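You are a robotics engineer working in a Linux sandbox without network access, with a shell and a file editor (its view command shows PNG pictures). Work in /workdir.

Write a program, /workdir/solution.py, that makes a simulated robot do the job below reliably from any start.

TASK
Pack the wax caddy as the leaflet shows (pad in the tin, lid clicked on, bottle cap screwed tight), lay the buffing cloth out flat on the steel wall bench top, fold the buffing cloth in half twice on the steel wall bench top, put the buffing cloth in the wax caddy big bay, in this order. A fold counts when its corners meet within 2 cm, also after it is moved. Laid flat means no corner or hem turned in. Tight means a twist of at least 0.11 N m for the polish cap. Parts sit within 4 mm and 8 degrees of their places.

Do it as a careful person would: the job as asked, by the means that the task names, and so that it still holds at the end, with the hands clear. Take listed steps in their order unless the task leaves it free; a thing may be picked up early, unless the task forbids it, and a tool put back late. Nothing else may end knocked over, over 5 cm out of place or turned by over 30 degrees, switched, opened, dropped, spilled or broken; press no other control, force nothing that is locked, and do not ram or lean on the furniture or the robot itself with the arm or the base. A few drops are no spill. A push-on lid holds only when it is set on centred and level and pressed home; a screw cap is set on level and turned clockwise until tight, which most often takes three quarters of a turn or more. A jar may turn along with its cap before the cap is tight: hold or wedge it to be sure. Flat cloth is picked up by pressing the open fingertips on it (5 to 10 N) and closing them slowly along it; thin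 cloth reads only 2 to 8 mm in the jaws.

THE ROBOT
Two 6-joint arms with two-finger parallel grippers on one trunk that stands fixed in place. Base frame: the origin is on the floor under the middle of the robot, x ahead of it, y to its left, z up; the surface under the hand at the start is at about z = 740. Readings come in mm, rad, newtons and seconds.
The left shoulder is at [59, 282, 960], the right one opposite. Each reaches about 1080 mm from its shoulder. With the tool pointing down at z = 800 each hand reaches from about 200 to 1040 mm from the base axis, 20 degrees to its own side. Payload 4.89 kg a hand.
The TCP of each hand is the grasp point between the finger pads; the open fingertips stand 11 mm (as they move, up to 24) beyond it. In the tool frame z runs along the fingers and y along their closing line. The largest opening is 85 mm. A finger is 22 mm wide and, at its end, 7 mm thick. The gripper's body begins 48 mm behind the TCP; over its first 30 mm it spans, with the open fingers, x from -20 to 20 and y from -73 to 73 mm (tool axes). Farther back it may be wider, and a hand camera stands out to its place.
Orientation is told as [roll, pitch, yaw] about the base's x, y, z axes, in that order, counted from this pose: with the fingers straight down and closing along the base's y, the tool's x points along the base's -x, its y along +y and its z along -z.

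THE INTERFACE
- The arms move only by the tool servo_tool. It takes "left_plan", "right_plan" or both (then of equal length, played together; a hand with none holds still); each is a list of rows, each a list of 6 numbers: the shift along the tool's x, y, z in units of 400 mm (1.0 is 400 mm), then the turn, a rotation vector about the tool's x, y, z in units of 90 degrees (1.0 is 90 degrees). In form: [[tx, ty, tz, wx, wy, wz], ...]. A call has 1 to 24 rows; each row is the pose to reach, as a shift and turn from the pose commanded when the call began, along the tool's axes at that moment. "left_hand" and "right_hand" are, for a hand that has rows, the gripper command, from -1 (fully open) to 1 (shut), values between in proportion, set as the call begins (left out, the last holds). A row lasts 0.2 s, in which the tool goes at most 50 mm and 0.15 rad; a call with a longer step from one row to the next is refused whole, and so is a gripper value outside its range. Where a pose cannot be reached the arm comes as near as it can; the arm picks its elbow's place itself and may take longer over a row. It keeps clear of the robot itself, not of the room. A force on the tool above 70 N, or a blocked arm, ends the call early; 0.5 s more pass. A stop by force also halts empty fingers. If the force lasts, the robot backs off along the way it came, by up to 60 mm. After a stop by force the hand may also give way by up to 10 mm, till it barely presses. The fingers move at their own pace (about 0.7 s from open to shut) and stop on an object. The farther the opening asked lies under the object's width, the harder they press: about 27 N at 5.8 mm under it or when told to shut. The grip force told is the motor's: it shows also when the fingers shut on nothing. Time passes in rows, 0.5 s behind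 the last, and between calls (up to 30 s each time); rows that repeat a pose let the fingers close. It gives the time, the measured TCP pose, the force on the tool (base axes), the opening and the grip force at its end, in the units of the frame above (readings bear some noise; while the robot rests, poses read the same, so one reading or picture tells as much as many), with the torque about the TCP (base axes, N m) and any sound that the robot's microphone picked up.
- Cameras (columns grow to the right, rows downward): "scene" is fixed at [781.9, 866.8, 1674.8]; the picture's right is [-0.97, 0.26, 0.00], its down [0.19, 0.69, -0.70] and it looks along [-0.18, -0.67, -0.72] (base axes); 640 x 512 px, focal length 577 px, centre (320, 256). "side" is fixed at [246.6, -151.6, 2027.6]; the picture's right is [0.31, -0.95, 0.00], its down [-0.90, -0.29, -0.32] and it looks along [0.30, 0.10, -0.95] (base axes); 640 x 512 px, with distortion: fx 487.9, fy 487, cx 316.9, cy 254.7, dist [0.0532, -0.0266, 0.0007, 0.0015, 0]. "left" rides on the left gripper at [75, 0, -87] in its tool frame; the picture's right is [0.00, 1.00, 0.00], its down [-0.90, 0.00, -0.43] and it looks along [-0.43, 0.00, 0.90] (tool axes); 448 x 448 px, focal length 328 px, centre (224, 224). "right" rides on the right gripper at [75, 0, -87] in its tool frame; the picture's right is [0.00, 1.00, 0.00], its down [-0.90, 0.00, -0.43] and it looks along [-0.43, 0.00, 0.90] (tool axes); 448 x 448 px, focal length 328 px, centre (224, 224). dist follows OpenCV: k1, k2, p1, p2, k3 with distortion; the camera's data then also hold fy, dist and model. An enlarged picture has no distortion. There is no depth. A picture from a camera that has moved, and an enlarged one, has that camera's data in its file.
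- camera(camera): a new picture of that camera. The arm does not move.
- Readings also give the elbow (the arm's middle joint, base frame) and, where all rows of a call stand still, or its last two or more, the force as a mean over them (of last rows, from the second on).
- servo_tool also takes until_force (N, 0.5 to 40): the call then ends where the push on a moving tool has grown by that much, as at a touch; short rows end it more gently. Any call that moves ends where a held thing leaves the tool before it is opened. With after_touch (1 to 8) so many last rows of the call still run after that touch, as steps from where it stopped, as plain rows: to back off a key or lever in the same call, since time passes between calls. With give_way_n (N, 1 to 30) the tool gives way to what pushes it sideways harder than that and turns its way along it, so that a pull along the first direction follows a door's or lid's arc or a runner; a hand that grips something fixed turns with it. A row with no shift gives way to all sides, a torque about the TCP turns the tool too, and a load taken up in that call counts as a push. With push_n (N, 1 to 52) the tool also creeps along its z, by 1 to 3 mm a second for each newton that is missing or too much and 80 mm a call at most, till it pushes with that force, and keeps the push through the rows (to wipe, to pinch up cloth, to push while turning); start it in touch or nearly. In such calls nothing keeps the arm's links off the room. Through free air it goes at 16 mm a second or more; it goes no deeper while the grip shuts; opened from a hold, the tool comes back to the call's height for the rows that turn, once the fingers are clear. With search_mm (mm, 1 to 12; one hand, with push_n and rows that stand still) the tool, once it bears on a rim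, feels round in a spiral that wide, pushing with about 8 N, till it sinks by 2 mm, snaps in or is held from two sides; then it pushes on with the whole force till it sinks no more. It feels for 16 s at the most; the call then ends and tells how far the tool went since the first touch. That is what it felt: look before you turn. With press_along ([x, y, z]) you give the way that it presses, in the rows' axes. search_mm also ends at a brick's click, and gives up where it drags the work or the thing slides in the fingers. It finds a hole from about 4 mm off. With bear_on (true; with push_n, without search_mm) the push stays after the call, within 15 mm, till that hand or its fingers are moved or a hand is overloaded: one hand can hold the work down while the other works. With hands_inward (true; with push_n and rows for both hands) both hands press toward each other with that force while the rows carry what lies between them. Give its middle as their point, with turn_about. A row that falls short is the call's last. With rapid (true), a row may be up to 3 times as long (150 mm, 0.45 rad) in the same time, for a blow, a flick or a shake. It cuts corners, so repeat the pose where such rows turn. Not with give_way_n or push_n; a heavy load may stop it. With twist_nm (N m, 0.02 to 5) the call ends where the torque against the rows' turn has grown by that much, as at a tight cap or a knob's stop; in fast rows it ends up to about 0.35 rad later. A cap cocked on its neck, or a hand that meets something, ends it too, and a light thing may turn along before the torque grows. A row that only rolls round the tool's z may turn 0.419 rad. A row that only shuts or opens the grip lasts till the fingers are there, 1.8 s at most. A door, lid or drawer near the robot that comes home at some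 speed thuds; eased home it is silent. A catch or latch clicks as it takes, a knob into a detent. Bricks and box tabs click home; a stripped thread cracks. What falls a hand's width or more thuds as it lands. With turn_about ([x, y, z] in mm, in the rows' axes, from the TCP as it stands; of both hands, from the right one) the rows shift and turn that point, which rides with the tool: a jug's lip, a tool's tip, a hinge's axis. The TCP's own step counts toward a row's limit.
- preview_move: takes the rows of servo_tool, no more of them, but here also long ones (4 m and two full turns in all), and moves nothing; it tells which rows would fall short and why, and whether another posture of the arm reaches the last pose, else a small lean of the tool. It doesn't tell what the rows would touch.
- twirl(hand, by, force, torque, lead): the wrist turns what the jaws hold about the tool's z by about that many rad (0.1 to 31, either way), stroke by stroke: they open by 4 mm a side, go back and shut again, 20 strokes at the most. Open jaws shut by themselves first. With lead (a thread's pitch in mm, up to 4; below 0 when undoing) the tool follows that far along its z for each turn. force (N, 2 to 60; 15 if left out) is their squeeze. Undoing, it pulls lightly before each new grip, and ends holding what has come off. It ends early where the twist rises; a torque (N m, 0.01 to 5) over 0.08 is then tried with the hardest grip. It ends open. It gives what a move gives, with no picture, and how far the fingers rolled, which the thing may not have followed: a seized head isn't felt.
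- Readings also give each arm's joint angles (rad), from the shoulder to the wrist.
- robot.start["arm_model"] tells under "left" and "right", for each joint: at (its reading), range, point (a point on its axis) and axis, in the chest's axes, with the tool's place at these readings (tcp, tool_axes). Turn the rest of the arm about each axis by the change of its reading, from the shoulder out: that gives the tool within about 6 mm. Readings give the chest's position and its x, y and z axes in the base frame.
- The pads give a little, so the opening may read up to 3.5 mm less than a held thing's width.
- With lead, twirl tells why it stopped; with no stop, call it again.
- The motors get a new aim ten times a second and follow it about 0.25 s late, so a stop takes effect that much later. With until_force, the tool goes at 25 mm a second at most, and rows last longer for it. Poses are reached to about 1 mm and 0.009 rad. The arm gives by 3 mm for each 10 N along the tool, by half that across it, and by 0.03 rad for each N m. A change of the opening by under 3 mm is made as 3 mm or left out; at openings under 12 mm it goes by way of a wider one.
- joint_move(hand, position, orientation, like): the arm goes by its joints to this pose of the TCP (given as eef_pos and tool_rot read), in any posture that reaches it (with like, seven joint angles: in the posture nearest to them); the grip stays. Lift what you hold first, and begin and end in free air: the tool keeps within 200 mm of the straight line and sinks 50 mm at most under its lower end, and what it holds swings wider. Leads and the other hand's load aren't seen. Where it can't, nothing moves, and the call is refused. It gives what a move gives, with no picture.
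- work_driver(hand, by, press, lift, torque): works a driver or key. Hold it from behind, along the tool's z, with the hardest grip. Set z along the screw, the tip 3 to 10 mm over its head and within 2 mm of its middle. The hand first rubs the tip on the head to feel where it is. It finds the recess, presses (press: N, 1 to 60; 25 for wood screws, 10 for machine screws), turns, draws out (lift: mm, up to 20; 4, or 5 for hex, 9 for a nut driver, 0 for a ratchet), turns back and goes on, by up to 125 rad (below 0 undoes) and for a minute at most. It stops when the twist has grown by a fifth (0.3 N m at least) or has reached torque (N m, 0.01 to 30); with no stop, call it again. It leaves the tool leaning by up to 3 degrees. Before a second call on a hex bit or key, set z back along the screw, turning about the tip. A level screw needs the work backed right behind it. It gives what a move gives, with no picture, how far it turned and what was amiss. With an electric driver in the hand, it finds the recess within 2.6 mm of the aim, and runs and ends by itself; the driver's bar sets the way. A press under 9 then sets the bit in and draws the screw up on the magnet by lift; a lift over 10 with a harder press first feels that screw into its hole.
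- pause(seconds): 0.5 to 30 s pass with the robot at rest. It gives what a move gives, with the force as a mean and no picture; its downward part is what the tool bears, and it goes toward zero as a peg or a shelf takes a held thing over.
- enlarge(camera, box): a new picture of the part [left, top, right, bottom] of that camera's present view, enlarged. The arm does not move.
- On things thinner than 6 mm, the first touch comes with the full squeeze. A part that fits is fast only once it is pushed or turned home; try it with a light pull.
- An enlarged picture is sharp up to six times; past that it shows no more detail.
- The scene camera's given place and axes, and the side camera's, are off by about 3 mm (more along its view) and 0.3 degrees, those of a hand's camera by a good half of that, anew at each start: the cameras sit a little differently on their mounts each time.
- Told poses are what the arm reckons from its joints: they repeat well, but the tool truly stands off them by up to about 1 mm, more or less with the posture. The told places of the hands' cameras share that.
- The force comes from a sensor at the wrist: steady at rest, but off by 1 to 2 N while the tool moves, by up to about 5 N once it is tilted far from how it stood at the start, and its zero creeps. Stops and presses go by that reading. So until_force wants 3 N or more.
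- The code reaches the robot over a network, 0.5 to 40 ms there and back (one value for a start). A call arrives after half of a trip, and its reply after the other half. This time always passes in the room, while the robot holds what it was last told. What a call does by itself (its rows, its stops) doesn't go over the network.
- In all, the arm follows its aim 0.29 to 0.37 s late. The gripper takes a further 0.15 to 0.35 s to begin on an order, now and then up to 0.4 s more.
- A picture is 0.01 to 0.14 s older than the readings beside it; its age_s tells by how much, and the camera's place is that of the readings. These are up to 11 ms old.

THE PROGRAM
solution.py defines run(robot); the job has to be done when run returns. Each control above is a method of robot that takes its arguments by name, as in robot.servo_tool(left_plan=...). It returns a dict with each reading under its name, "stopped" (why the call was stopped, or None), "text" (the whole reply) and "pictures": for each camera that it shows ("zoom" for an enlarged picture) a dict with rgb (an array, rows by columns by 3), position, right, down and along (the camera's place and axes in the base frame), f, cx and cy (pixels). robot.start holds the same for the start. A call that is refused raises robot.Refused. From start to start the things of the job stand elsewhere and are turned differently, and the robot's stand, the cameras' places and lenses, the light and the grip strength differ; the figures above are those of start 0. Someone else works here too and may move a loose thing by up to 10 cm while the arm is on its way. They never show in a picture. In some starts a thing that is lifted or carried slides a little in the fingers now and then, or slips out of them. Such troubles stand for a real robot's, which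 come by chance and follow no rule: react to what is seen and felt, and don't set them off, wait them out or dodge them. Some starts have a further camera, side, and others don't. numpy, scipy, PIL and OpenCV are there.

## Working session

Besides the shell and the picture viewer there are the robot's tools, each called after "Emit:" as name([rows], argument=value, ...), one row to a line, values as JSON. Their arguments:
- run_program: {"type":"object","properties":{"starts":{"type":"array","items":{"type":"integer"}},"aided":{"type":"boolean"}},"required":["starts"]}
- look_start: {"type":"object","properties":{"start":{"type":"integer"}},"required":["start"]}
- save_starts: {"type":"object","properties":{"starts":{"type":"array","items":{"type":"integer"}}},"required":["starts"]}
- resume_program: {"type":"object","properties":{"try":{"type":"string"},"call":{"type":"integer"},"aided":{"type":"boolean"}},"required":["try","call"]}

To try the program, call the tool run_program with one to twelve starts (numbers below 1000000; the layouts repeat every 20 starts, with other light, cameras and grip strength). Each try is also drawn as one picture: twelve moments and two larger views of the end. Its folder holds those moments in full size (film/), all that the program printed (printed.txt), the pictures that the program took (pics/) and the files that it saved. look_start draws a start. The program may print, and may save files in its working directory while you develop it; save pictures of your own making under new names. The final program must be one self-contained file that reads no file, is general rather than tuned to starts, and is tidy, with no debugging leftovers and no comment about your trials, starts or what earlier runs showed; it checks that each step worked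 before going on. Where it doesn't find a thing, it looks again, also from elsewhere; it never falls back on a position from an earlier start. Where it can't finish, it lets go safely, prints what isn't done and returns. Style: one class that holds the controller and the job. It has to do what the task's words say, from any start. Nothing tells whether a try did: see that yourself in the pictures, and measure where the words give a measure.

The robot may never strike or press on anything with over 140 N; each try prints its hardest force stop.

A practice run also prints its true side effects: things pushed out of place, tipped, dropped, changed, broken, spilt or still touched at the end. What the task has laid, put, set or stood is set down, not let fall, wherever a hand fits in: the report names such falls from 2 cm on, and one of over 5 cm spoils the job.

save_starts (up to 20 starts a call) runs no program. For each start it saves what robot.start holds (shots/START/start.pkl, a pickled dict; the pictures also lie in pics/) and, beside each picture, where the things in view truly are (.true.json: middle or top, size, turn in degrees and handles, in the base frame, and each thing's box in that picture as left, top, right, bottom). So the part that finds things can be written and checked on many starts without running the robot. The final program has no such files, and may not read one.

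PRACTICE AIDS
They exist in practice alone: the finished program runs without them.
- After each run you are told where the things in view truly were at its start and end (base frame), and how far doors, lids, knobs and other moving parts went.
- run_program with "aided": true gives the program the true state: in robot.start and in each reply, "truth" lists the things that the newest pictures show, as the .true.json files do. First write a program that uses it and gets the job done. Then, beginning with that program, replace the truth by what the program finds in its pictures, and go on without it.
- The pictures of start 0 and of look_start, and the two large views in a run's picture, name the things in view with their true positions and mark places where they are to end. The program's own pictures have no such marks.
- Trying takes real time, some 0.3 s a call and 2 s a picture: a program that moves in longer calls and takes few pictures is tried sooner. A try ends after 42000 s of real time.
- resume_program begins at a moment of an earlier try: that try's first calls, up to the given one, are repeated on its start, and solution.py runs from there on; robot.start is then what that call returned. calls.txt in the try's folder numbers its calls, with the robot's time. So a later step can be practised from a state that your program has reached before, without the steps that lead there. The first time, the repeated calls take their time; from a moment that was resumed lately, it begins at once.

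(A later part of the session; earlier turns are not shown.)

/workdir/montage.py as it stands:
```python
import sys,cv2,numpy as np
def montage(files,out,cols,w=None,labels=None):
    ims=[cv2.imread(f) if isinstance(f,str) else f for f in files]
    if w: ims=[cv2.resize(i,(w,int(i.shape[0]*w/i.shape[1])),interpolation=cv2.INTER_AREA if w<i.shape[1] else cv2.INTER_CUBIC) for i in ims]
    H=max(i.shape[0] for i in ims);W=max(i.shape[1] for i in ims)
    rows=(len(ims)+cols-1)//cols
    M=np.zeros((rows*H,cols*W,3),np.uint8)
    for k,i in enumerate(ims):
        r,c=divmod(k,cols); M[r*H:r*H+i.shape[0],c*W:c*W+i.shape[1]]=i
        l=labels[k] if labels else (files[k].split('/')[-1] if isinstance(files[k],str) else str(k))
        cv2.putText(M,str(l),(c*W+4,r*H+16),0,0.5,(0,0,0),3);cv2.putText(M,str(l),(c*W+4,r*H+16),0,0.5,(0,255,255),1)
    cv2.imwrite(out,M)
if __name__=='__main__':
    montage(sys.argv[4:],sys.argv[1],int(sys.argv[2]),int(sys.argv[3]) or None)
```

```bash
cd /workdir && cat lr.py lg.py mk.sh && cat exps/head.py exps/square.py && ls runs | tr '\n' ' '
```

```text
"""python3 lr.py runs... : short log of resume experiments"""
import sys,re,glob
for r in sys.argv[1:]:
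  for d in sorted(glob.glob(f'runs/{r}_start*')):
    print('==',d[5:])
    for l in open(d+'/log.txt'):
        if 'GAUGE' in l: l=l[:l.index('spread')]+'\n'
        l=re.sub(r'^\[[^]]*\] *','',l.rstrip()); l=re.sub(r' \[[^]]*\] F\[[^]]*\]','',l); print(' ',l.replace(', ',',')[:150])
import sys,re
d=sys.argv[1]
for k in sys.argv[3:]:
    print('==',k)
    for l in open(f'runs/{d}_start{k}/log.txt'):
        if re.search(sys.argv[2],l):
            l=re.sub(r'^\[ *\d+ +([\d.]+)\]',lambda m:str(int(float(m.group(1)))),l.rstrip()); l=re.sub(r' F\[[^]]*\]','',l); l=re.sub(r'(\d)\.\d([,\]])',r'\1\2',l); l=l.replace('array(','').replace('.]','').replace(', ',',')
            print(l[:200])
#!/bin/bash
cd /workdir
if [ -n "$1" ]; then cat src/[0-8]*.py src/dev.py $1 > solution.py; else cat src/[0-9]*.py | grep -v '# dev$' > solution.py; fi
python3 -m py_compile solution.py && date
def variant():
    L=open('/workdir/variants.txt').read().strip().split('\n'); open('/workdir/variants.txt','w').write('\n'.join(L[1:])+'\n'); return eval('dict(%s)'%L[0]),L[0]
def run(robot):
    s=Dev(robot); V,txt=variant(); s.log('VAR',txt); g=V.get
    def peek(name,p,half=170):
        c=dict(position=np.array(CAM['position']),right=np.array(CAM['right']),down=np.array(CAM['down']),along=np.array(CAM['along']),f=CAM['f'],cx=CAM['cx'],cy=CAM['cy'])
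        m=s.project(c,p); r=half*c['f']/np.linalg.norm(c['position']-p)
        pic=s.note(robot.enlarge(camera='scene',box=[int(v) for v in (*(m-r),*(m+r))]))['pictures']['zoom']; s.n+=1; cv2.imwrite('p%03d_%s.png'%(s.n,name),pic['rgb'][:,:,::-1]); report(name)
    def report(name):
        O=s.own(); s.log('  ',name,'spread %.0f'%np.linalg.norm(O-O[:,None],axis=2).max(),O.astype(int).tolist(),s.T['buffing cloth']['top_z'])
    def top(name,hand,xy):
        s.fly({hand:[s.raised(hand,900),s.eye(xy,330,(-120,0))]},{hand:85}); s.picture(hand,[*xy,742],125); report(name)
    CAM=s.note(robot.camera(camera='scene'))['pictures']['scene']
    STATE={60:((690,-378),[[835,-223],[850,196]],[[562.0, 90.0], [413.5, 11.9], [561.9, -59.5], [712.5, 14.0]]),
           57:((588,-379),[[742,-184],[786,234]],[[501.5, 89.5], [353.5, 14.8], [502.6, -57.0], [653.7, 13.0]]),
           9:((641,-430),[[786,-260],[786,160]],[[481,50.],[330,-24],[481,-99],[632,-24]])}
    import os; bay,s.leaflet,mids=(np.array(v,float) for v in STATE[int(os.getcwd().split('start')[-1].split('_')[0])]); s.caddy={'bay':bay}
    s.work=np.array([min(760, s.leaflet[:, 0].min() - 45) - 195, max(bay[1] + 380, 10)])
    def jaw(name,half=60,dz=-30): s.picture('left',s.pose('left')[:3]+[0,14,dz],half); s.say(name); report(name)
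    both=lambda v:dict.fromkeys(HANDS,v)
def variant():
    L=open('/workdir/variants.txt').read().strip().split('\n'); open('/workdir/variants.txt','w').write('\n'.join(L[1:])+'\n'); return eval('dict(%s)'%L[0]),L[0]
def run(robot):
    s=Dev(robot); V,txt=variant(); s.log('VAR',txt); g=V.get
    def peek(name,p,half=170):
        c=dict(position=np.array(CAM['position']),right=np.array(CAM['right']),down=np.array(CAM['down']),along=np.array(CAM['along']),f=CAM['f'],cx=CAM['cx'],cy=CAM['cy'])
        m=s.project(c,p); r=half*c['f']/np.linalg.norm(c['position']-p)
        pic=s.note(robot.enlarge(camera='scene',box=[int(v) for v in (*(m-r),*(m+r))]))['pictures']['zoom']; s.n+=1; cv2.imwrite('p%03d_%s.png'%(s.n,name),pic['rgb'][:,:,::-1]); report(name)
    def report(name):
        O=s.own(); s.log('  ',name,'spread %.0f'%np.linalg.norm(O-O[:,None],axis=2).max(),O.astype(int).tolist(),s.T['buffing cloth']['top_z'])
    def top(name,hand,xy):
        s.fly({hand:[s.raised(hand,900),s.eye(xy,330,(-120,0))]},{hand:85}); s.picture(hand,[*xy,742],125); report(name)
    CAM=s.note(robot.camera(camera='scene'))['pictures']['scene']
    STATE={60:((690,-378),[[835,-223],[850,196]],[[562.0, 90.0], [413.5, 11.9], [561.9, -59.5], [712.5, 14.0]]),
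           57:((588,-379),[[742,-184],[786,234]],[[501.5, 89.5], [353.5, 14.8], [502.6, -57.0], [653.7, 13.0]]),
           9:((641,-430),[[786,-260],[786,160]],[[481,50.],[330,-24],[481,-99],[632,-24]])}
    import os; bay,s.leaflet,mids=(np.array(v,float) for v in STATE[int(os.getcwd().split('start')[-1].split('_')[0])]); s.caddy={'bay':bay}
    s.work=np.array([min(760, s.leaflet[:, 0].min() - 45) - 195, max(bay[1] + 380, 10)])
    def jaw(name,half=60,dz=-30): s.picture('left',s.pose('left')[:3]+[0,14,dz],half); s.say(name); report(name)
    both=lambda v:dict.fromkeys(HANDS,v)
    report('start')
    left,right=mids[0],mids[2]; along=s.unit(left-right); turn=s.wrap(s.bearing(along)-QUARTER); yaws=(-QUARTER,QUARTER)
    ends=left-g('il',16)*along,right+8*along; spots={h:(xy,turn+y) for h,xy,y in zip(HANDS,ends,yaws)}; W=np.linalg.norm(ends[0]-ends[1])+1
    s.pinch(spots); s.follow({h:[s.pose(h)+[0,0,g('up',28),0,0,0]] for h in HANDS},step=12); jaw('raised')
    s.stand({'left':50}); s.move('left',s.at(spots['left'][0],TABLE+g('h',10)+s.tip(0),spots['left'][1]),step=12); s.stand({'left':0}); jaw('regripped')
    deeper=s.pose('right')[2]-s.pose('left')[2]; hang=130.5; L=g('lean',.8); fw=np.array([-1.,0]); last=s.work+56*fw
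    at=lambda back,z,lean=0:(last-back*fw,TABLE+z,0.,yaws,fw,lean)
    s.abreast([(np.mean(ends,0),TABLE+hang+25,turn,yaws),at(hang+110,hang+25)],W,deeper,step=25); jaw('hung'); peek('hung',np.array([*(last-(hang+110)*fw),810]),120)
    for sq in g('sq',[10]):
        s.abreast([at(hang+110,hang+sq)],W,deeper,step=8); jaw('low'); s.stand({'left':g('gap',14)},rows=4); jaw('loose'); s.stand({'left':0}); jaw('shut')
        s.abreast([at(hang+110,hang+25)],W,deeper-g('back',0),step=8); jaw('hung2'); peek('hung2',np.array([*(last-(hang+110)*fw),810]),120)
    deeper-=g('back',0); low=deeper*np.cos(L)+g('high',0)
    s.abreast([at(hang+85,hang-5),at(hang-20,.4*hang+low/2,.7*L),at(25,25+low,L),at(0,10+low,L)],W,deeper,step=25); jaw('laid')
    s.stand(both(24)); off=(deeper+22)*np.array([-np.sin(L),0,np.cos(L),0,0,0])
    s.follow({h:[s.pose(h)+off+[0,0,up,0,0,0] for up in (0,60)] for h in HANDS},step=20); s.park('right'); top('FOLD2','left',s.work)
002_start0 003_start0 004_start0 005_start0 006_start0 007_start0 008_start0 009_start0 010_start0 011_start0 012_start14 012_start17 012_start18 012_start6 013_start0 013_start1 013_start10 013_start13 013_start14 013_start2 013_start3 013_start4 013_start5 013_start6 013_start8 013_start9 014_start0 014_start1 014_start10 014_start13 014_start17 014_start2 014_start3 014_start4 014_start5 014_start6 014_start8 014_start9 015_start9 016_start9 017_start9 018_start20 018_start22 018_start25 018_start27 018_start29 018_start31 018_start32 018_start33 018_start34 018_start35 018_start38 018_start39 019_start40 019_start41 019_start42 019_start43 019_start44 019_start45 019_start46 019_start47 019_start48 019_start49 019_start50 019_start51 020_start9 021_start9 022_start9 023_start9 024_start9 025_start9 026_start52 026_start53 026_start54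 026_start55 026_start56 026_start57 026_start58 026_start59 026_start60 026_start61 026_start62 026_start63 027_start9 028_start9 029_start60 
```

```bash
cd /workdir && for r in 021 022 024; do python3 lr.py $r | cut -c1-260; done; python3 lg.py 026 'hung \[|laid \[|GAUGE|regripped \|' 53 57 60 | cut -c1-230
```

```text
== 021_start9
  VAR g=72,n=8,carry='Ol',press=6
  shut | l o4.5 g12.3 | r o3.5 g5.6
  hung | l o4.5 g11.7 | r o3.5 g4.8
  hung spread 32 [[317,60,758],[345,54,760],[337,39,744],[317,54,757]] 903.0
  folded | l o4.5 g11.8 | r o3.5 g5.3
  laid spread 27 [[419,57,742],[428,53,741],[407,36,741],[421,52,741]] 771.0
  GAUGE p3 size [161.4 155. ]
  FOLD2 spread 28 [[418,56,742],[427,52,741],[405,35,741],[419,51,741]] 764.0
  cshut | r o2.9 g40.2
  rim | r o2.6 g36.9
  rim spread 31 [[493,-248,741],[502,-251,741],[474,-264,741],[494,-254,741]] 814.0
  in bay | r o2.6 g37.7
  bay spread 28 [[586,-362,746],[594,-362,745],[570,-376,745],[589,-365,745]] 775.0
  END spread 28 [[584,-362,746],[592,-363,745],[569,-379,745],[587,-365,745]] 765.0
== 022_start9
  VAR g=72,n=8,pre=12
  pre | l o10.2 g0.4 | r o10.9 g0.1
  shut | l o4.5 g26.3 | r o4.8 g30.0
  hung | l o4.5 g25.7 | r o2.9 g42.8
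  hung spread 37 [[318,47,757],[346,58,775],[340,52,756],[320,40,755]] 906.0
  folded | l o3.8 g42.8 | r o2.9 g42.5
  laid spread 28 [[421,46,744],[442,60,741],[420,50,741],[421,42,743]] 779.0
  GAUGE p3 size [153.5 162.9]
  FOLD2 spread 27 [[421,46,744],[442,60,741],[420,50,741],[421,43,743]] 767.0
== 024_start9
  VAR m='D',g=50,up=28,h=10
  lifted | l o3.5 g12.0 | r o3.8 g10.0
  lifted spread 257 [[352,55,742],[604,55,745],[609,55,742],[356,51,741]] 784.0
  opened | l o49.9 g0.0 | r o3.8 g9.7
  opened spread 256 [[353,54,742],[604,54,745],[609,54,742],[357,51,741]] 782.0
  shut | l o3.8 g43.4 | r o3.8 g9.1
  shut spread 236 [[364,60,742],[596,57,745],[600,58,742],[366,56,741]] 782.0
  hung | l o3.8 g42.7 | r o3.8 g9.6
  hung spread 27 [[305,53,756],[332,49,759],[323,47,751],[307,43,752]] 910.0
  hung spread 27 [[312,53,756],[338,50,760],[333,47,752],[314,43,751]] 910.0
  laid | l o3.8 g42.9 | r o3.5 g8.4
  laid spread 15 [[424,59,743],[436,53,741],[422,51,741],[421,50,742]] 777.0
  FOLD2 spread 15 [[424,59,744],[436,53,741],[422,51,741],[421,50,742]] 767.0
== 53
496 GAUGE p70 size [299.7 301] spread 420 [[672,-136,741],[376,-119,741],[385,170,741],[678,155,741]] mid [[532,164],[380,25],[523,-132],[675,9]] diff [-0.7 -2. ]
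508    hung [[713,192,757],[418,176,766],[413,191,762],[705,193,759]] 905.0
512    laid [[714,85,741],[418,76,741],[414,83,741],[708,86,743]] 763.0
523 GAUGE p74 size [304.8 152] spread 300 [[714,85,741],[418,77,741],[414,84,741],[708,86,743]] mid [[564,89],[413,13],[566,-61],[714,12]] diff [-0.7 -3. ]
539 regripped | l [564,72,773] o4.1 g31.0 | r [567,-53,790] o4.3 g11.2
543    hung [[749,78,752],[737,69,753],[740,80,761],[750,80,766]] 910.0
547    laid [[649,82,743],[647,70,741],[628,87,744],[638,84,747]] 772.0
558 GAUGE p80 size [159.9 154] spread 25 [[649,82,743],[647,70,741],[629,87,744],[638,84,746]] mid [[569,87],[490,12],[569,-64],[646,9]] diff [ 0.2 -6]
578 GAUGE p83 size [162.2 158] spread 24 [[651,78,742],[649,72,741],[631,88,745],[637,79,747]] mid [[570,88],[488,15],[561,-62],[644,3]] diff [ 0.7 -7]
610 GAUGE p86 size [164.8 165. ] spread 23 [[637,-289,753],[634,-282,746],[619,-297,749],[637,-304,751]] mid [[697,-286],[616,-367],[691,-446],[768,-373]] diff [-1.5 -7]
== 57
448 GAUGE p66 size [299.  299] spread 419 [[713,-135,741],[716,156,741],[423,167,741],[423,-128,741]] mid [[568,162],[417,20],[567,-133],[713,11]] diff [ 2.8 -5]
459    hung [[653,176,761],[648,186,761],[353,201,760],[362,175,761]] 907.0
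462    laid [[657,70,741],[651,84,741],[355,89,744],[363,83,743]] 764.0
473 GAUGE p70 size [306.7 151] spread 301 [[656,72,741],[650,86,741],[355,89,743],[363,83,743]] mid [[501,89],[353,14],[502,-57],[653,13]] diff [ 3.7 -5]
485 regripped | l [501,73,774] o3.5 g37.9 | r [503,-48,790] o2.9 g37.4
489    hung [[698,53,746],[696,73,761],[665,73,759],[687,58,752]] 911.0
492    laid [[592,60,741],[575,81,742],[568,79,741],[584,55,741]] 772.0
503 GAUGE p76 size [166.3 157] spread 30 [[592,60,741],[576,81,742],[569,79,741],[585,55,741]] mid [[502,84],[429,13],[506,-67],[587,4]] diff [ 1.6 -2. ]
531 GAUGE p79 size [160.1 167] spread 31 [[534,-295,746],[518,-321,747],[510,-312,745],[536,-296,745]] mid [[591,-298],[513,-387],[591,-457],[666,-377]] diff [ 2.  -2]
== 60
497 GAUGE p75 size [297.9 300] spread 415 [[356,-139,741],[649,-129,741],[639,165,746],[354,154,741]] mid [[498,161],[355,7],[503,-136],[649,18]] diff [-0.3 -4]
512    hung [[412,183,759],[706,175,758],[706,204,757],[419,187,759]] 906.0
515    laid [[412,84,741],[707,86,743],[708,87,752],[418,87,743]] 763.0
526 GAUGE p79 size [302.  152] spread 296 [[412,84,741],[707,87,743],[708,88,752],[418,87,743]] mid [[562,90],[413,11],[561,-59],[712,14]] diff [-0.1 -4]
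539 regripped | l [561,73,774] o3.5 g33.9 | r [562,-51,790] o3.2 g33.9
542    hung [[741,68,744],[752,69,747],[769,82,765],[734,82,765]] 910.0
546    laid [[654,69,741],[655,71,743],[636,87,747],[622,85,741]] 771.0
557 GAUGE p85 size [166.1 153] spread 36 [[655,69,741],[655,70,743],[637,87,747],[623,85,741]] mid [[572,86],[489,13],[567,-62],[649,4]] diff [-2.5  2]
588 GAUGE p88 size [155.9 173] spread 33 [[623,-288,747],[627,-290,751],[609,-310,754],[606,-315,748]] mid [[689,-293],[608,-375],[689,-454],[759,-374]] diff [-1.9  1]
```

```bash
cd /workdir && ls runs/024_start9 runs/029_start60 runs/020_start9 && cat exps/fold2_regrip.py | cut -c1-220
```

```text
runs/020_start9:
calls.txt
film
film.png
log.txt
p001_shot_touch.json
p001_shot_touch.png
p002_shot_o22.json
p002_shot_o22.png
p003_shot_o14.json
p003_shot_o14.png
p004_shot_o0.json
p004_shot_o0.png
p005_shot_up.json
p005_shot_up.png
p006_shot_open.json
p006_shot_open.png
p007_shot_touch.json
p007_shot_touch.png
p008_shot_o40.json
p008_shot_o40.png
p009_shot_o14.json
p009_shot_o14.png
p010_shot_o0.json
p010_shot_o0.png
p011_shot_up.json
p011_shot_up.png
p012_shot_open.json
p012_shot_open.png
p013_shot_touch.json
p013_shot_touch.png
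p014_shot_o26.json
p014_shot_o26.png
p015_shot_o14.json
p015_shot_o14.png
p016_shot_o0.json
p016_shot_o0.png
p017_shot_up.json
p017_shot_up.png
p018_shot_open.json
p018_shot_open.png
pics
printed.txt
solution.py

runs/024_start9:
calls.txt
film
film.png
log.txt
p001_jaw_lifted.json
p001_jaw_lifted.png
p002_jaw_opened.json
p002_jaw_opened.png
p003_jaw_shut.json
p003_jaw_shut.png
p004_jaw_hung.json
p004_jaw_hung.png
p005_hung.png
p006_jaw_laid.json
p006_jaw_laid.png
p007_top_FOLD2.json
p007_top_FOLD2.png
pics
printed.txt
solution.py

runs/029_start60:
calls.txt
film
film.png
log.txt
p001_jaw_raised.json
p001_jaw_raised.png
p002_jaw_regripped.json
p002_jaw_regripped.png
p003_jaw_hung.json
p003_jaw_hung.png
p004_hung.png
p005_jaw_low.json
p005_jaw_low.png
p006_jaw_loose.json
p006_jaw_loose.png
p007_jaw_shut.json
p007_jaw_shut.png
p008_jaw_hung2.json
p008_jaw_hung2.png
p009_hung2.png
p010_jaw_low.json
p010_jaw_low.png
p011_jaw_loose.json
p011_jaw_loose.png
p012_jaw_shut.json
p012_jaw_shut.png
p013_jaw_hung2.json
p013_jaw_hung2.png
p014_hung2.png
p015_jaw_laid.json
p015_jaw_laid.png
p016_top_FOLD2.json
p016_top_FOLD2.png
pics
printed.txt
solution.py
def variant():
    L=open('/workdir/variants.txt').read().strip().split('\n'); open('/workdir/variants.txt','w').write('\n'.join(L[1:])+'\n'); return eval('dict(%s)'%L[0]),L[0]
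def run(robot):
    s=Dev(robot); s.leaflet=np.array([[786.,-260],[786,160]]); bay=np.array([641.,-430]); V,txt=variant(); s.log('VAR',txt); g=V.get
    def peek(name,p,half=130):
        c=dict(position=np.array(CAM['position']),right=np.array(CAM['right']),down=np.array(CAM['down']),along=np.array(CAM['along']),f=CAM['f'],cx=CAM['cx'],cy=CAM['cy'])
        m=s.project(c,p); r=half*c['f']/np.linalg.norm(c['position']-p)
        pic=s.note(robot.enlarge(camera='scene',box=[int(v) for v in (*(m-r),*(m+r))]))['pictures']['zoom']; s.n+=1; cv2.imwrite('p%03d_%s.png'%(s.n,name),pic['rgb'][:,:,::-1]); report(name)
    def report(name):
        O=s.own(); s.log('  ',name,'spread %.0f'%np.linalg.norm(O-O[:,None],axis=2).max(),O.astype(int).tolist(),s.T['buffing cloth']['top_z'])
    def top(name,hand,xy):
        s.fly({hand:[s.raised(hand,900),s.eye(xy,330,(-120,0))]},{hand:85}); s.picture(hand,[*xy,742],125); report(name)
    CAM=s.note(robot.camera(camera='scene'))['pictures']['scene']
    x=481+g('dx',0); spots={'left':(np.array([x,50-g('il',16)]),-QUARTER),'right':(np.array([x+g('skew',0),-99+g('ir',8)]),QUARTER)}
    both=lambda v:dict.fromkeys(HANDS,v)
    s.fly({'left':[s.at([480,330],1000,-QUARTER)],'right':[s.at([450,-150],950,QUARTER)]})
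    N=g('n',7); M=g('m'); lxy,lyaw=spots['left']; rxy,ryaw=spots['right']; up=g('up',25); G=g('g',50)
    def jaw(name): s.picture('left',s.pose('left')[:3]+[0,14,-20],48); s.say(name); report(name)
    def rise(hands,dz): s.follow({h:[s.pose(h)+[0,0,dz,0,0,0]] for h in hands},step=12)
    if M in 'DF':
        s.touch(spots,36,N); s.stand(both(0),rows=2,push_n=N); rise(HANDS,up); jaw('lifted'); s.stand({'left':G}); jaw('opened')
        if M=='D': s.move('left',s.at(lxy,TABLE+g('h',10)+s.tip(0),lyaw),step=12); s.stand({'left':0}); depth=up-g('h',10)+2
        else: s.move('left',s.at(lxy,TABLE+6+s.tip(G),lyaw),step=12); s.stand({'left':G},rows=3,push_n=N); jaw('pressed'); s.stand({'left':0},rows=2,push_n=N); depth=up+10
    else:
        s.fly({'left':[s.at(lxy+[0,30],860,lyaw)]},{'left':G}); s.touch({'right':spots['right']},36,N); s.stand({'right':0},rows=2,push_n=N); rise(['right'],up)
        s.move('left',s.at(lxy,800,lyaw),s.at(lxy,TABLE+6+s.tip(G),lyaw),step=25); s.stand({'left':G},rows=3,push_n=N); jaw('pressed'); s.stand({'left':G/2},rows=2,push_n=N); jaw('half'); s.stand({'left':0},rows=2,push_n
    jaw('shut')
    hang=(CLOTH-36)/2; fw=np.array([1.,0]); last=np.array([g('lx',555.),-24.]); L=g('lean',.6); W=lxy[1]-rxy[1]+g('taut',1); mid=(lxy+rxy)/2
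    def both_at(xy,z,lean=0):
        P={h:s.leaning(xy+[0,SIDE[h]*W/2],z,spots[h][1],fw,lean) for h in HANDS}; P['left'][:3]+=depth*s.axes(P['left'])[:,2]; return P
    def go(way): W_=[both_at(*w) for w in way]; s.follow({h:[p[h] for p in W_] for h in HANDS},step=25)
    go([(mid,TABLE+hang+25),(last-(hang+110)*fw,TABLE+hang+25)]); jaw('hung'); peek('hung',np.array([*(last-(hang+110)*fw),820]),110)
    go([(last-back*fw,TABLE+z,lean) for back,z,lean in ((hang+85,hang-5,0),(hang-20,.4*hang+depth/2,L),(25,25+depth*np.cos(L),L),(0,10+depth*np.cos(L),L))]); jaw('laid')
    s.stand(both(24)); s.follow({h:[s.pose(h)+[*(a*fw),up,0,0,0] for a,up in ((g('off',25),20),(g('off',25)+10,85))] for h in HANDS},step=20)
    s.fly({'left':[s.raised('left',900),s.at([400,330],1000,-QUARTER)]})
    top('FOLD2','right',last-55*fw)
    if g('carry'): mids,size=s.gauge('right',last-50*fw,140)
    how=g('carry')
    if not how: return
    if how[0]=='O':
        O=s.cloth[(s.cloth@[1,-1]).argmax()]; O=mids[2]+mids[3]-mids.mean(0); h0=s.bearing(O-mids.mean(0)); p0=O-g('b',34)*s.unit(O-mids.mean(0)); f=s.unit([1,-1]); pf=bay+(106-g('b',34))*f; straight=330
    else:
        h0=s.bearing(mids[3]-mids[1]); p0=mids[3]-g('b',14)*s.unit(mids[3]-mids[1]); f=np.array([0,-1.]); pf=bay+(75-g('b',14))*f; straight=240
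    G=g('cg',36); N=g('cn',7); s.touch({'right':(p0,h0)},G,N); s.stand({'right':0},rows=2,push_n=N); s.say('cshut',['right'])
    if how[1]=='l':
        pts=[p0,p0+s.turned([30,0],h0),pf-straight*f,pf]; P=np.concatenate([np.linspace(a,b,int(np.linalg.norm(b-a)/20)+2)[1:] for a,b in zip(pts,pts[1:])]); tail=p0-s.turned([70,0],h0); rows=[s.leaning(p0,760,h0)]
        for p in P:
            d=s.unit(p-tail); tail=p-70*d; r=np.linalg.norm(p-pf)
            rows.append(s.leaning(p,np.interp(r,[0,60,straight-70,straight],[760,800,800,760]),s.bearing(d)))
        k=len(rows)-8; s.move('right',*rows[:k],step=25); s.say('rim',['right']); peek('rim',np.array([*rows[k][:2],780]),170); s.move('right',*rows[k:],step=25)
    else:
        H=190 if how[0]=='O' else 140; y=s.bearing(f)
        s.move('right',s.leaning(p0-s.turned([H/2,0],h0),TABLE+H+35,h0),s.leaning(pf-(H+90)*f,TABLE+H+35,y),step=25); s.say('chung',['right']); peek('chung',np.array([*(pf-(H+90)*f),830]),170)
        s.move('right',*(s.leaning(pf-back*f,z,y) for back,z in ((H+40,TABLE+H+5),(60,805),(15,775),(0,760))),step=25)
    s.say('in bay',['right']); peek('bay',np.array([*bay,760]),170)
    if g('press'):
        s.move('right',s.leaning(pf,749,s.pose('right')[5])); s.stand({'right':G+g('press')},rows=3,push_n=5)
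    else: s.stand({'right':30})
    s.lift_off(['right']); top('END','right',bay)
```

```bash
cd /workdir && python3 montage.py m1.png 4 400 runs/024_start9/p00[1-7]*.png runs/029_start60/p00[1-4]*.png runs/029_start60/p016*.png && python3 montage.py m2.png 6 280 runs/020_start9/p0*.png
```

```text
(no output)
```

View /workdir/m1.png

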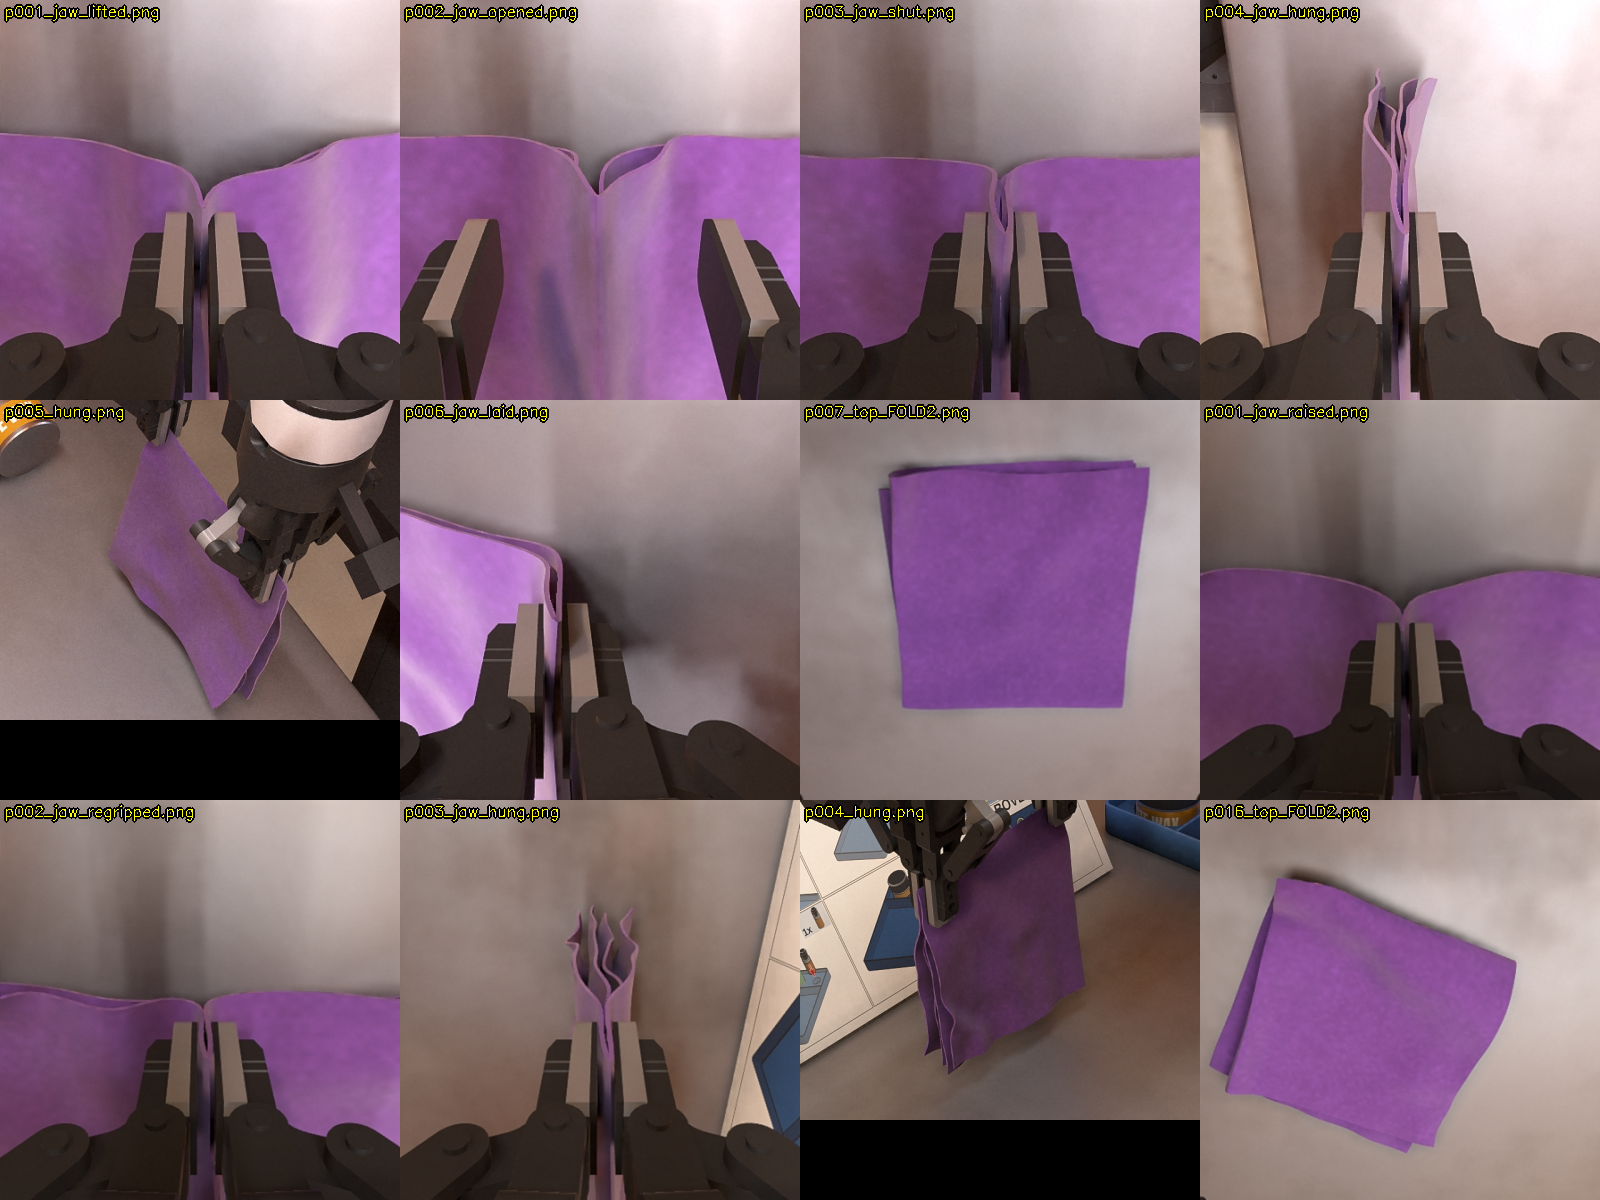

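View /workdir/m2.png

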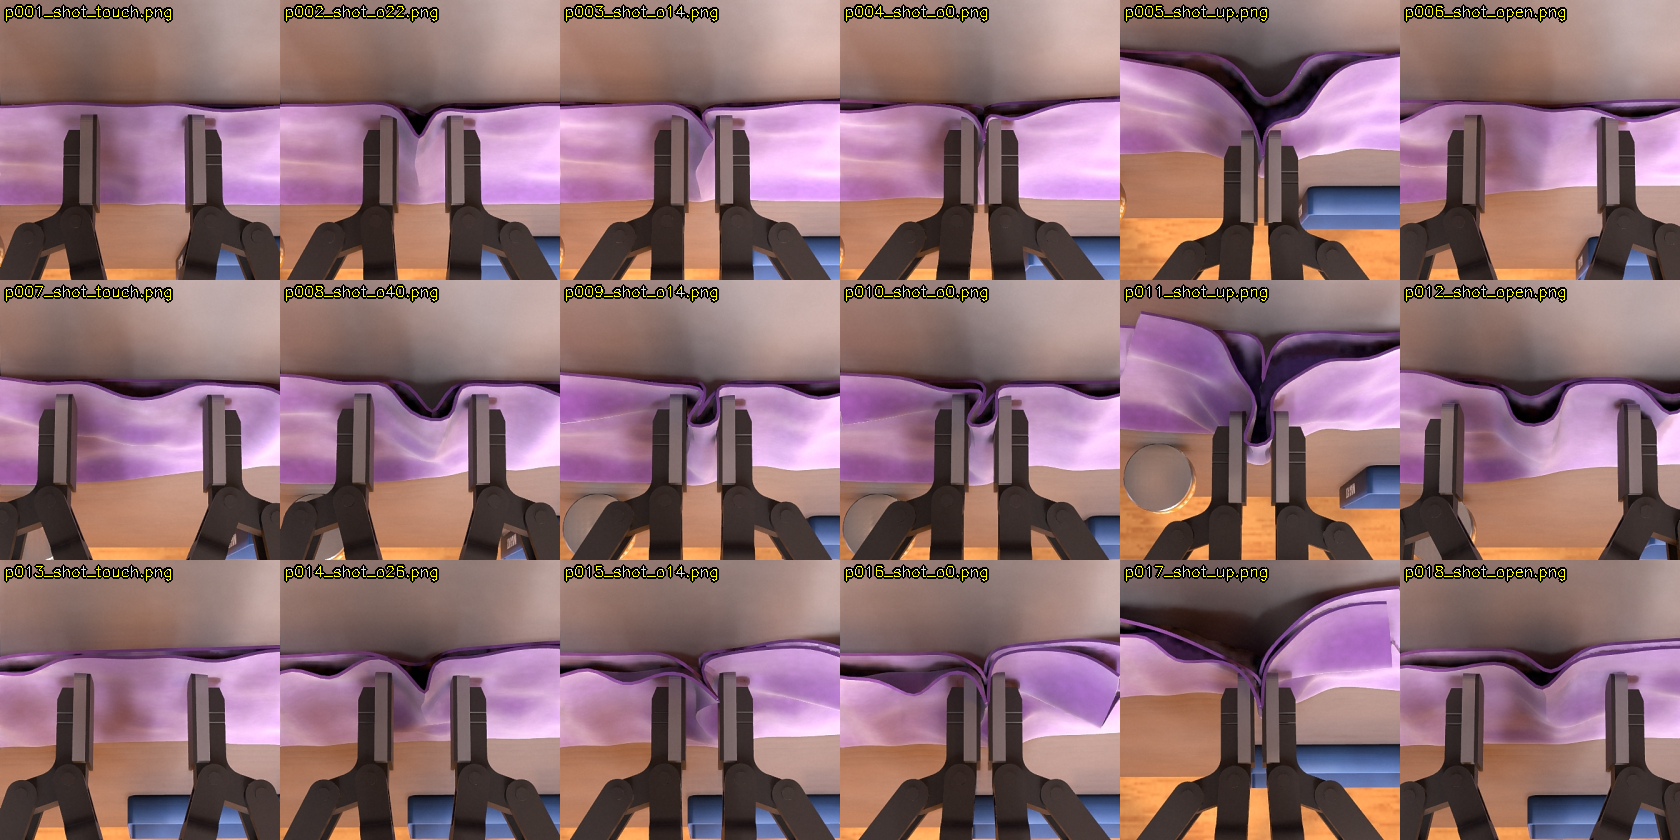

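```bash
cd /workdir && python3 lr.py 028 029 | cut -c1-200; for k in 52 53 54 55 56 57 58 59 60 61 62 63; do if grep -q regripped runs/026_start$k/log.txt; then echo == $k; grep -B5 -A9 -m1 'regripped |' runs/026_start$k/log.txt | sed -E 's/^\[[^]]*\] *//; s/ F\[[^]]*\]//g; s/, /,/g' | cut -c1-170; fi; done
```

```text
== 028_start9
  VAR n=3
  start spread 302 [[330,53,742],[627,52,745],[632,48,742],[335,48,741]] 754.0
  spots {'left': (array([481., 34.]),-90),'right': (array([481.,-91.]),90)}
  shut | l o2.6 g42.9 | r o2.6 g42.7
  raised | l o2.6 g42.4 | r o2.6 g42.5
  raised spread 260 [[352,53,742],[608,48,745],[612,49,742],[356,49,741]] 784.0
  regripped | l o3.5 g42.8 | r o2.6 g42.3
  regripped spread 232 [[366,59,742],[595,54,745],[598,55,742],[368,54,741]] 784.0
  hung | l o3.5 g42.6 | r o2.6 g42.7
  hung spread 28 [[721,87,761],[748,84,764],[747,82,759],[724,73,756]] 910.0
  folded | l o3.5 g42.8 | r o2.6 g42.3
  laid | l o3.5 g42.8 | r o2.6 g42.3
  laid spread 23 [[610,87,741],[618,88,746],[624,84,743],[625,69,742]] 773.0
  FOLD2 spread 23 [[611,87,741],[619,88,746],[625,83,743],[625,69,742]] 769.0
  touch | l o0.0 g23.3
  pushed | l o0.0 g23.2
  pushed spread 22 [[601,87,741],[609,88,746],[614,83,743],[613,68,742]] 769.0
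  TAMPX spread 23 [[602,87,741],[609,88,746],[616,84,743],[616,69,742]] 769.0
  touch | l o0.0 g34.6
  pushed | l o0.0 g34.5
  pushed spread 22 [[602,69,741],[610,68,745],[617,67,744],[616,52,743]] 769.0
  TAMPY spread 24 [[603,73,741],[612,74,745],[618,68,743],[616,53,742]] 769.0
  GAUGE p10 size [159.3 152.9]
  spots {'right': (array([483.,-42.]),42)}
  shut | r o1.9 g42.6
  in bay | r o1.6 g43.3
  END spread 23 [[562,-351,745],[571,-355,753],[573,-342,750],[580,-337,749]] 768.0
== 029_start60
  VAR sq=[10,2]
  start spread 296 [[412,84,741],[707,87,743],[708,88,752],[418,87,743]] 752.0
  spots {'left': (array([562., 74.]),-90),'right': (array([562.,-52.]),90)}
  shut | l o2.6 g33.9 | r o3.2 g34.1
  raised | l o2.6 g34.1 | r o3.2 g33.6
  raised spread 253 [[434,88,741],[687,88,743],[687,89,752],[441,89,743]] 782.0
  regripped | l o4.5 g33.8 | r o3.2 g34.1
  regripped spread 232 [[445,96,741],[676,93,742],[677,94,750],[452,97,743]] 781.0
  hung | l o4.5 g33.6 | r o3.2 g33.3
  hung spread 29 [[744,84,756],[750,81,759],[765,85,763],[736,83,763]] 909.0
  hung spread 29 [[741,84,756],[749,81,759],[764,85,763],[735,83,764]] 909.0
  low | l o4.5 g34.4 | r o3.2 g33.5
  low spread 28 [[754,84,741],[759,80,744],[772,85,749],[744,83,748]] 895.0
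  loose | l o14.4 g0.0 | r o3.2 g33.9
  loose spread 34 [[754,22,741],[757,21,742],[758,30,741],[725,23,741]] 895.0
  shut | l o0.0 g24.7 | r o3.2 g33.2
  shut spread 34 [[754,22,741],[757,21,742],[758,30,741],[725,23,741]] 895.0
  hung2 | l o0.0 g25.3 | r o3.2 g33.9
  hung2 spread 34 [[754,10,741],[758,7,741],[764,13,741],[731,6,741]] 908.0
  hung2 spread 34 [[753,10,741],[758,7,741],[764,13,741],[731,5,741]] 909.0
  low | l o0.0 g25.4 | r o3.2 g34.1
  low spread 35 [[754,8,741],[759,6,743],[765,12,743],[731,5,741]] 887.0
  loose | l o14.1 g0.1 | r o3.2 g33.9
  loose spread 34 [[754,8,741],[759,6,743],[764,12,743],[731,5,741]] 887.0
  shut | l o0.0 g27.5 | r o3.2 g33.5
  shut spread 34 [[754,8,741],[759,6,743],[764,12,743],[731,5,741]] 887.0
  hung2 | l o0.0 g27.5 | r o3.2 g34.0
  hung2 spread 35 [[753,6,741],[758,4,741],[766,10,741],[732,4,741]] 909.0
  hung2 spread 34 [[753,6,741],[758,4,741],[766,9,741],[732,4,741]] 909.0
  laid | l o0.0 g27.1 | r o2.9 g34.7
  laid spread 23 [[681,13,743],[681,15,745],[673,34,749],[666,17,741]] 770.0
  FOLD2 spread 23 [[681,14,743],[681,15,745],[672,34,749],[666,17,741]] 762.0
== 53
GAUGE p74 size [304.8 152.2] spread 300 [[714,85,741],[418,77,741],[414,84,741],[708,86,743]] mid [[564.6,89.0],[413.9,13.4],[566.4,-61.0],[714.0,12.5]] diff [-0.7 -3. ]
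spots {'left': (array([565., 73.]),-89),'right': (array([566.,-53.]),91)}
shut | l [565.3,72.4,766.8] o2.9 g5.5 | r [567.3,-52.9,765.7] o4.3 g10.9  
raised | l [564.8,72.8,791.6] o2.9 g5.5 | r [567.0,-53.2,790.2] o4.3 g10.5  
raised [[696,87,741],[440,78,741],[436,84,741],[689,86,743]] 781.0
regripped | l [564.7,72.7,773.9] o4.1 g31.0 | r [567.0,-53.3,790.2] o4.3 g11.2  
regripped [[681,97,741],[448,82,741],[447,88,741],[673,96,743]] 780.0
hung | l [748.9,73.2,903.2] o4.1 g31.1 | r [748.8,-54.1,919.6] o4.3 g10.4  
hung [[749,78,752],[737,69,753],[740,80,761],[750,80,766]] 910.0
folded | l [504.8,74.2,766.8] o4.1 g30.8 | r [491.9,-52.7,778.9] o4.3 g10.1  
laid | l [504.8,74.2,766.8] o4.1 g30.8 | r [491.9,-52.7,778.9] o4.3 g10.1  
laid [[649,82,743],[647,70,741],[628,87,744],[638,84,747]] 772.0
GAUGE p80 size [159.9 154.5] spread 25 [[649,82,743],[647,70,741],[629,87,744],[638,84,746]] mid [[569.6,87.5],[490.5,12.1],[569.1,-64.0],[646.3,9.3]] diff [ 0.2 -6.4]
spots {'right': (array([515.,-40.]),44)}
shut | r [516.6,-39.9,768.0] o0.0 g25.0  
== 55
GAUGE p61 size [302. 152.] spread 301 [[413,84,741],[419,85,743],[714,88,741],[709,83,741]] mid [[562.9,90.5],[415.0,12.2],[563.9,-59.5],[713.6,13.7]] diff [ 3.2 -0. ]
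spots {'left': (array([563., 75.]),-90),'right': (array([564.,-52.]),90)}
shut | l [563.4,74.0,766.1] o3.2 g11.2 | r [564.6,-51.0,765.5] o3.2 g37.2  
raised | l [563.2,74.1,791.0] o3.2 g10.9 | r [564.1,-51.2,789.9] o3.2 g37.0  
raised [[435,87,741],[442,88,743],[692,89,742],[689,85,741]] 783.0
regripped | l [563.2,74.6,773.5] o4.1 g37.0 | r [564.2,-51.3,789.9] o3.2 g37.1  
regripped [[446,92,741],[452,92,743],[679,95,741],[680,89,741]] 781.0
hung | l [748.9,73.6,903.5] o4.1 g36.4 | r [749.6,-54.5,919.2] o3.2 g37.3  
hung [[727,79,754],[728,83,765],[746,85,761],[745,74,754]] 910.0
folded | l [503.3,75.1,767.1] o4.1 g36.9 | r [491.3,-51.4,778.4] o2.7 g36.8  
laid | l [503.3,75.1,767.1] o4.1 g36.9 | r [491.3,-51.4,778.4] o2.7 g36.8  
laid [[646,81,741],[629,85,741],[638,90,741],[647,77,742]] 771.0
GAUGE p67 size [159.9 154.1] spread 21 [[647,81,741],[629,85,741],[639,89,741],[648,77,742]] mid [[566.1,89.0],[491.5,13.1],[569.8,-63.0],[647.9,11.6]] diff [-1.6 -5.4]
spots {'right': (array([517.,-39.]),45)}
shut | r [517.7,-38.5,767.6] o1.9 g37.3  
== 56
GAUGE p85 size [300.9 152.2] spread 296 [[311,121,741],[604,127,743],[607,132,745],[312,130,744]] mid [[461.0,133.6],[312.8,56.4],[461.7,-15.4],[610.7,57.4]] diff [ 1.4 -
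spots {'left': (array([461.,118.]),-90),'right': (array([462., -7.]),90)}
shut | l [460.6,117.3,766.7] o2.4 g34.3 | r [462.8,-7.7,765.7] o2.7 g33.6  
raised | l [461.3,117.7,792.3] o2.4 g34.1 | r [462.1,-7.6,790.6] o2.7 g33.4  
raised [[330,118,741],[587,129,743],[588,134,745],[332,127,744]] 782.0
regripped | l [461.1,117.7,774.1] o3.5 g33.9 | r [462.0,-7.8,790.5] o2.7 g34.3  
regripped [[345,129,741],[585,128,742],[575,141,744],[347,136,744]] 781.0
hung | l [645.5,116.9,903.0] o3.5 g34.3 | r [645.8,-10.1,919.2] o2.7 g33.9  
hung [[629,116,758],[659,110,752],[673,131,768],[623,122,763]] 910.0
folded | l [400.1,116.3,766.9] o3.2 g34.0 | r [388.4,-9.9,778.3] o2.7 g33.8  
laid | l [400.1,116.3,766.9] o3.2 g34.0 | r [388.4,-9.9,778.3] o2.7 g33.8  
laid [[535,119,743],[550,112,743],[534,134,742],[528,127,741]] 771.0
GAUGE p91 size [162.1 154.2] spread 27 [[535,119,743],[551,112,743],[535,134,743],[529,127,741]] mid [[461.2,134.1],[389.2,60.2],[465.7,-16.9],[545.3,60.2]] diff [-0.3 -2
spots {'right': (array([414.,  8.]),45)}
shut | r [414.2,8.2,768.6] o2.4 g5.8  
== 57
GAUGE p70 size [306.7 151.6] spread 301 [[656,72,741],[650,86,741],[355,89,743],[363,83,743]] mid [[501.5,89.5],[353.5,14.8],[502.6,-57.0],[653.7,13.0]] diff [ 3.7 -5.4]
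spots {'left': (array([502., 74.]),-90),'right': (array([503.,-49.]),90)}
shut | l [502.4,72.8,766.8] o2.6 g37.6 | r [503.5,-48.5,766.0] o2.9 g37.6  
raised | l [502.1,72.9,792.2] o2.6 g37.6 | r [502.9,-48.6,790.9] o2.9 g37.2  
raised [[643,66,741],[629,81,741],[374,89,744],[375,79,743]] 783.0
regripped | l [501.4,73.4,774.5] o3.5 g37.9 | r [503.0,-48.6,790.8] o2.9 g37.4  
regripped [[632,74,741],[616,89,741],[388,94,743],[387,83,742]] 783.0
hung | l [687.3,72.4,902.1] o3.5 g37.7 | r [685.6,-52.5,920.3] o2.9 g38.0  
hung [[698,53,746],[696,73,761],[665,73,759],[687,58,752]] 911.0
folded | l [440.4,72.8,766.7] o3.5 g37.6 | r [428.6,-52.1,778.7] o2.9 g38.0  
laid | l [440.4,72.8,766.7] o3.5 g37.6 | r [428.6,-52.1,778.7] o2.9 g38.0  
laid [[592,60,741],[575,81,742],[568,79,741],[584,55,741]] 772.0
GAUGE p76 size [166.3 157.7] spread 30 [[592,60,741],[576,81,742],[569,79,741],[585,55,741]] mid [[502.7,84.5],[429.6,13.7],[506.1,-67.5],[587.3,4.3]] diff [ 1.6 -2. ]
spots {'right': (array([454.,-39.]),43)}
shut | r [455.1,-38.6,769.7] o5.1 g25.4  
== 60
GAUGE p79 size [302.  152.8] spread 296 [[412,84,741],[707,87,743],[708,88,752],[418,87,743]] mid [[562.0,90.0],[413.5,11.9],[561.9,-59.5],[712.5,14.0]] diff [-0.1 -4.3]
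spots {'left': (array([562., 74.]),-90),'right': (array([562.,-52.]),90)}
shut | l [563.0,73.9,767.1] o2.6 g33.7 | r [562.5,-51.8,766.0] o3.2 g33.9  
raised | l [562.3,74.3,792.4] o2.6 g33.4 | r [562.0,-51.4,790.2] o3.2 g34.2  
raised [[425,79,741],[695,80,742],[688,87,750],[437,84,743]] 782.0
regripped | l [561.8,73.7,774.4] o3.5 g33.9 | r [562.0,-51.4,790.1] o3.2 g33.9  
regripped [[432,83,741],[685,85,741],[676,92,748],[446,88,743]] 780.0
hung | l [748.8,72.9,903.9] o3.5 g34.0 | r [749.1,-52.9,919.9] o3.2 g33.5  
hung [[741,68,744],[752,69,747],[769,82,765],[734,82,765]] 910.0
folded | l [503.1,72.9,767.7] o3.5 g33.4 | r [491.2,-51.9,778.7] o3.2 g33.8  
laid | l [503.1,72.9,767.7] o3.5 g33.4 | r [491.2,-51.9,778.7] o3.2 g33.8  
laid [[654,69,741],[655,71,743],[636,87,747],[622,85,741]] 771.0
GAUGE p85 size [166.1 153.9] spread 36 [[655,69,741],[655,70,743],[637,87,747],[623,85,741]] mid [[572.4,86.5],[489.0,13.7],[567.2,-62.5],[649.1,4.4]] diff [-2.5  2.3]
spots {'right': (array([513.,-37.]),40)}
shut | r [513.2,-36.8,767.9] o3.8 g9.1  
```

```bash
cd /workdir && python3 montage.py m1.png 4 400 runs/029_start60/p008*.png runs/029_start60/p009*.png runs/029_start60/p014*.png runs/029_start60/p015*.png; cat src/20_camera.py; tail -3 runs/029_start60/printed.txt | cut -c1-300
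```

```text
    # ------------------------------------------------------------------- cameras

    def picture(self, hand, around=None, half=None):
        """A hand camera's whole view, the open fingers blanked; or half (mm) each side of a point, enlarged."""
        if around is None:
            pic = self.note(self.robot.camera(camera=hand))["pictures"][hand]
            image = pic["rgb"].astype(np.float32)
            image[262:, :125] = image[262:, 325:] = image[425:] = np.nan
            return {**pic, "image": image}
        pose = self.pose(hand)
        axes = self.axes(pose)
        lens = {"position": pose[:3] + axes @ LENS, "right": axes[:, 1], "down": axes @ [-0.902, 0, -0.431],
                "along": axes @ [-0.431, 0, 0.902], "f": 328, "cx": 224, "cy": 224}
        size = np.clip(half * 328 / ((np.asarray(around) - lens["position"]) @ lens["along"]), 38, 223)
        middle = np.clip(self.project(lens, around), size, 448 - size)
        box = [int(round(edge)) for edge in (*(middle - size), *(middle + size))]
        pic = self.note(self.robot.enlarge(camera=hand, box=box))["pictures"]["zoom"]
        return {**pic, "image": pic["rgb"].astype(np.float32)}

    def eye(self, xy, height, offset=(0, 0), yaw=0.0):
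        """The pose in which the camera, so high over the bench and so far aside, sees xy clear of the fingers."""
        pose = np.array([0, 0, 0, -np.arctan2(offset[1], height), 0.235 + np.arctan2(offset[0], height), yaw])
        pose[:3] = [*(xy + self.turned(offset, yaw)), TABLE + height] - self.axes(pose) @ LENS
        return pose

    def overhead(self, xy, z, yaw):
        """The upright pose in which the camera stands over a point of the level z."""
        return self.at(xy + self.turned([LENS[0] - 10, 0], yaw), z + 190 + LENS[2], yaw)

    @staticmethod
    def project(pic, points):
        """Pixel coordinates (column, row) of points of the base frame."""
        ray = np.asarray(points, float) - pic["position"]
        depth = np.maximum(ray @ pic["along"], 1e-3)
        return np.stack([pic["cx"] + pic["f"] * (ray @ pic["right"]) / depth,
                         pic["cy"] + pic["f"] * (ray @ pic["down"]) / depth], -1) - 0.5

    @staticmethod
    def grid(low, high, pitch):
        return np.moveaxis(np.mgrid[low[0]:high[0]:pitch, low[1]:high[1]:pitch], 0, -1)

    def sample(self, pic, points, z):
        """The colours at these points of the level z; NaN where the picture does not show them."""
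        pixels = self.project(pic, np.concatenate([points, np.full((*points.shape[:-1], 1), z)], -1))
        return cv2.remap(pic["image"], pixels.astype(np.float32), None, cv2.INTER_LINEAR, borderValue=[np.nan] * 3)

    @staticmethod
    def tint(colours, name):
        """How clearly colours are of this kind: 0.5 is the border, 0 and 1 are sure."""
        red, green, blue = np.moveaxis(colours, -1, 0)
        top = np.maximum(np.maximum(red, green), blue) + 10
        excess = {
            "yellow": lambda: np.minimum(np.minimum(red, green) - blue - 0.18 * top, green - 0.7 * red) / top,
            "orange": lambda: np.minimum(red - blue - 0.45 * top, 0.75 * red - green) / top,
            "green": lambda: (green - np.maximum(red, blue)) / top - 0.08,
            "blue": lambda: np.minimum(blue - red - 0.2 * top, green - red) / top,
            "purple": lambda: (np.minimum(red, blue) - green) * 3 / (red + green + blue + 30) - 0.17,
            "bluish": lambda: (blue - red) / top + 0.02,
            "dark": lambda: np.minimum((150 - top) / 400, np.minimum(red - green, red - blue) / top + 0.15),
            "white": lambda: np.minimum((top - 125) / 400, np.minimum(red, blue) / top - 0.54),
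        }[name]()
        return np.clip(0.5 + 5 * excess, 0, 1)

    @staticmethod
    def mean_seen(layers, fewest=1):
        """The mean over the views that show a point; 0 where too few of them do."""
        seen = np.isfinite(layers).sum(0)
        return np.nansum(layers, 0) / np.maximum(seen, 1) * (seen >= fewest)

    @staticmethod
    def outline(mask):
        """The border of the largest patch of a mask, as array indices."""
        borders = cv2.findContours(mask.astype(np.uint8), cv2.RETR_EXTERNAL, cv2.CHAIN_APPROX_NONE)[0]
        return max(borders, key=cv2.contourArea)[:, 0, ::-1] if borders else np.zeros((0, 2), int)
```

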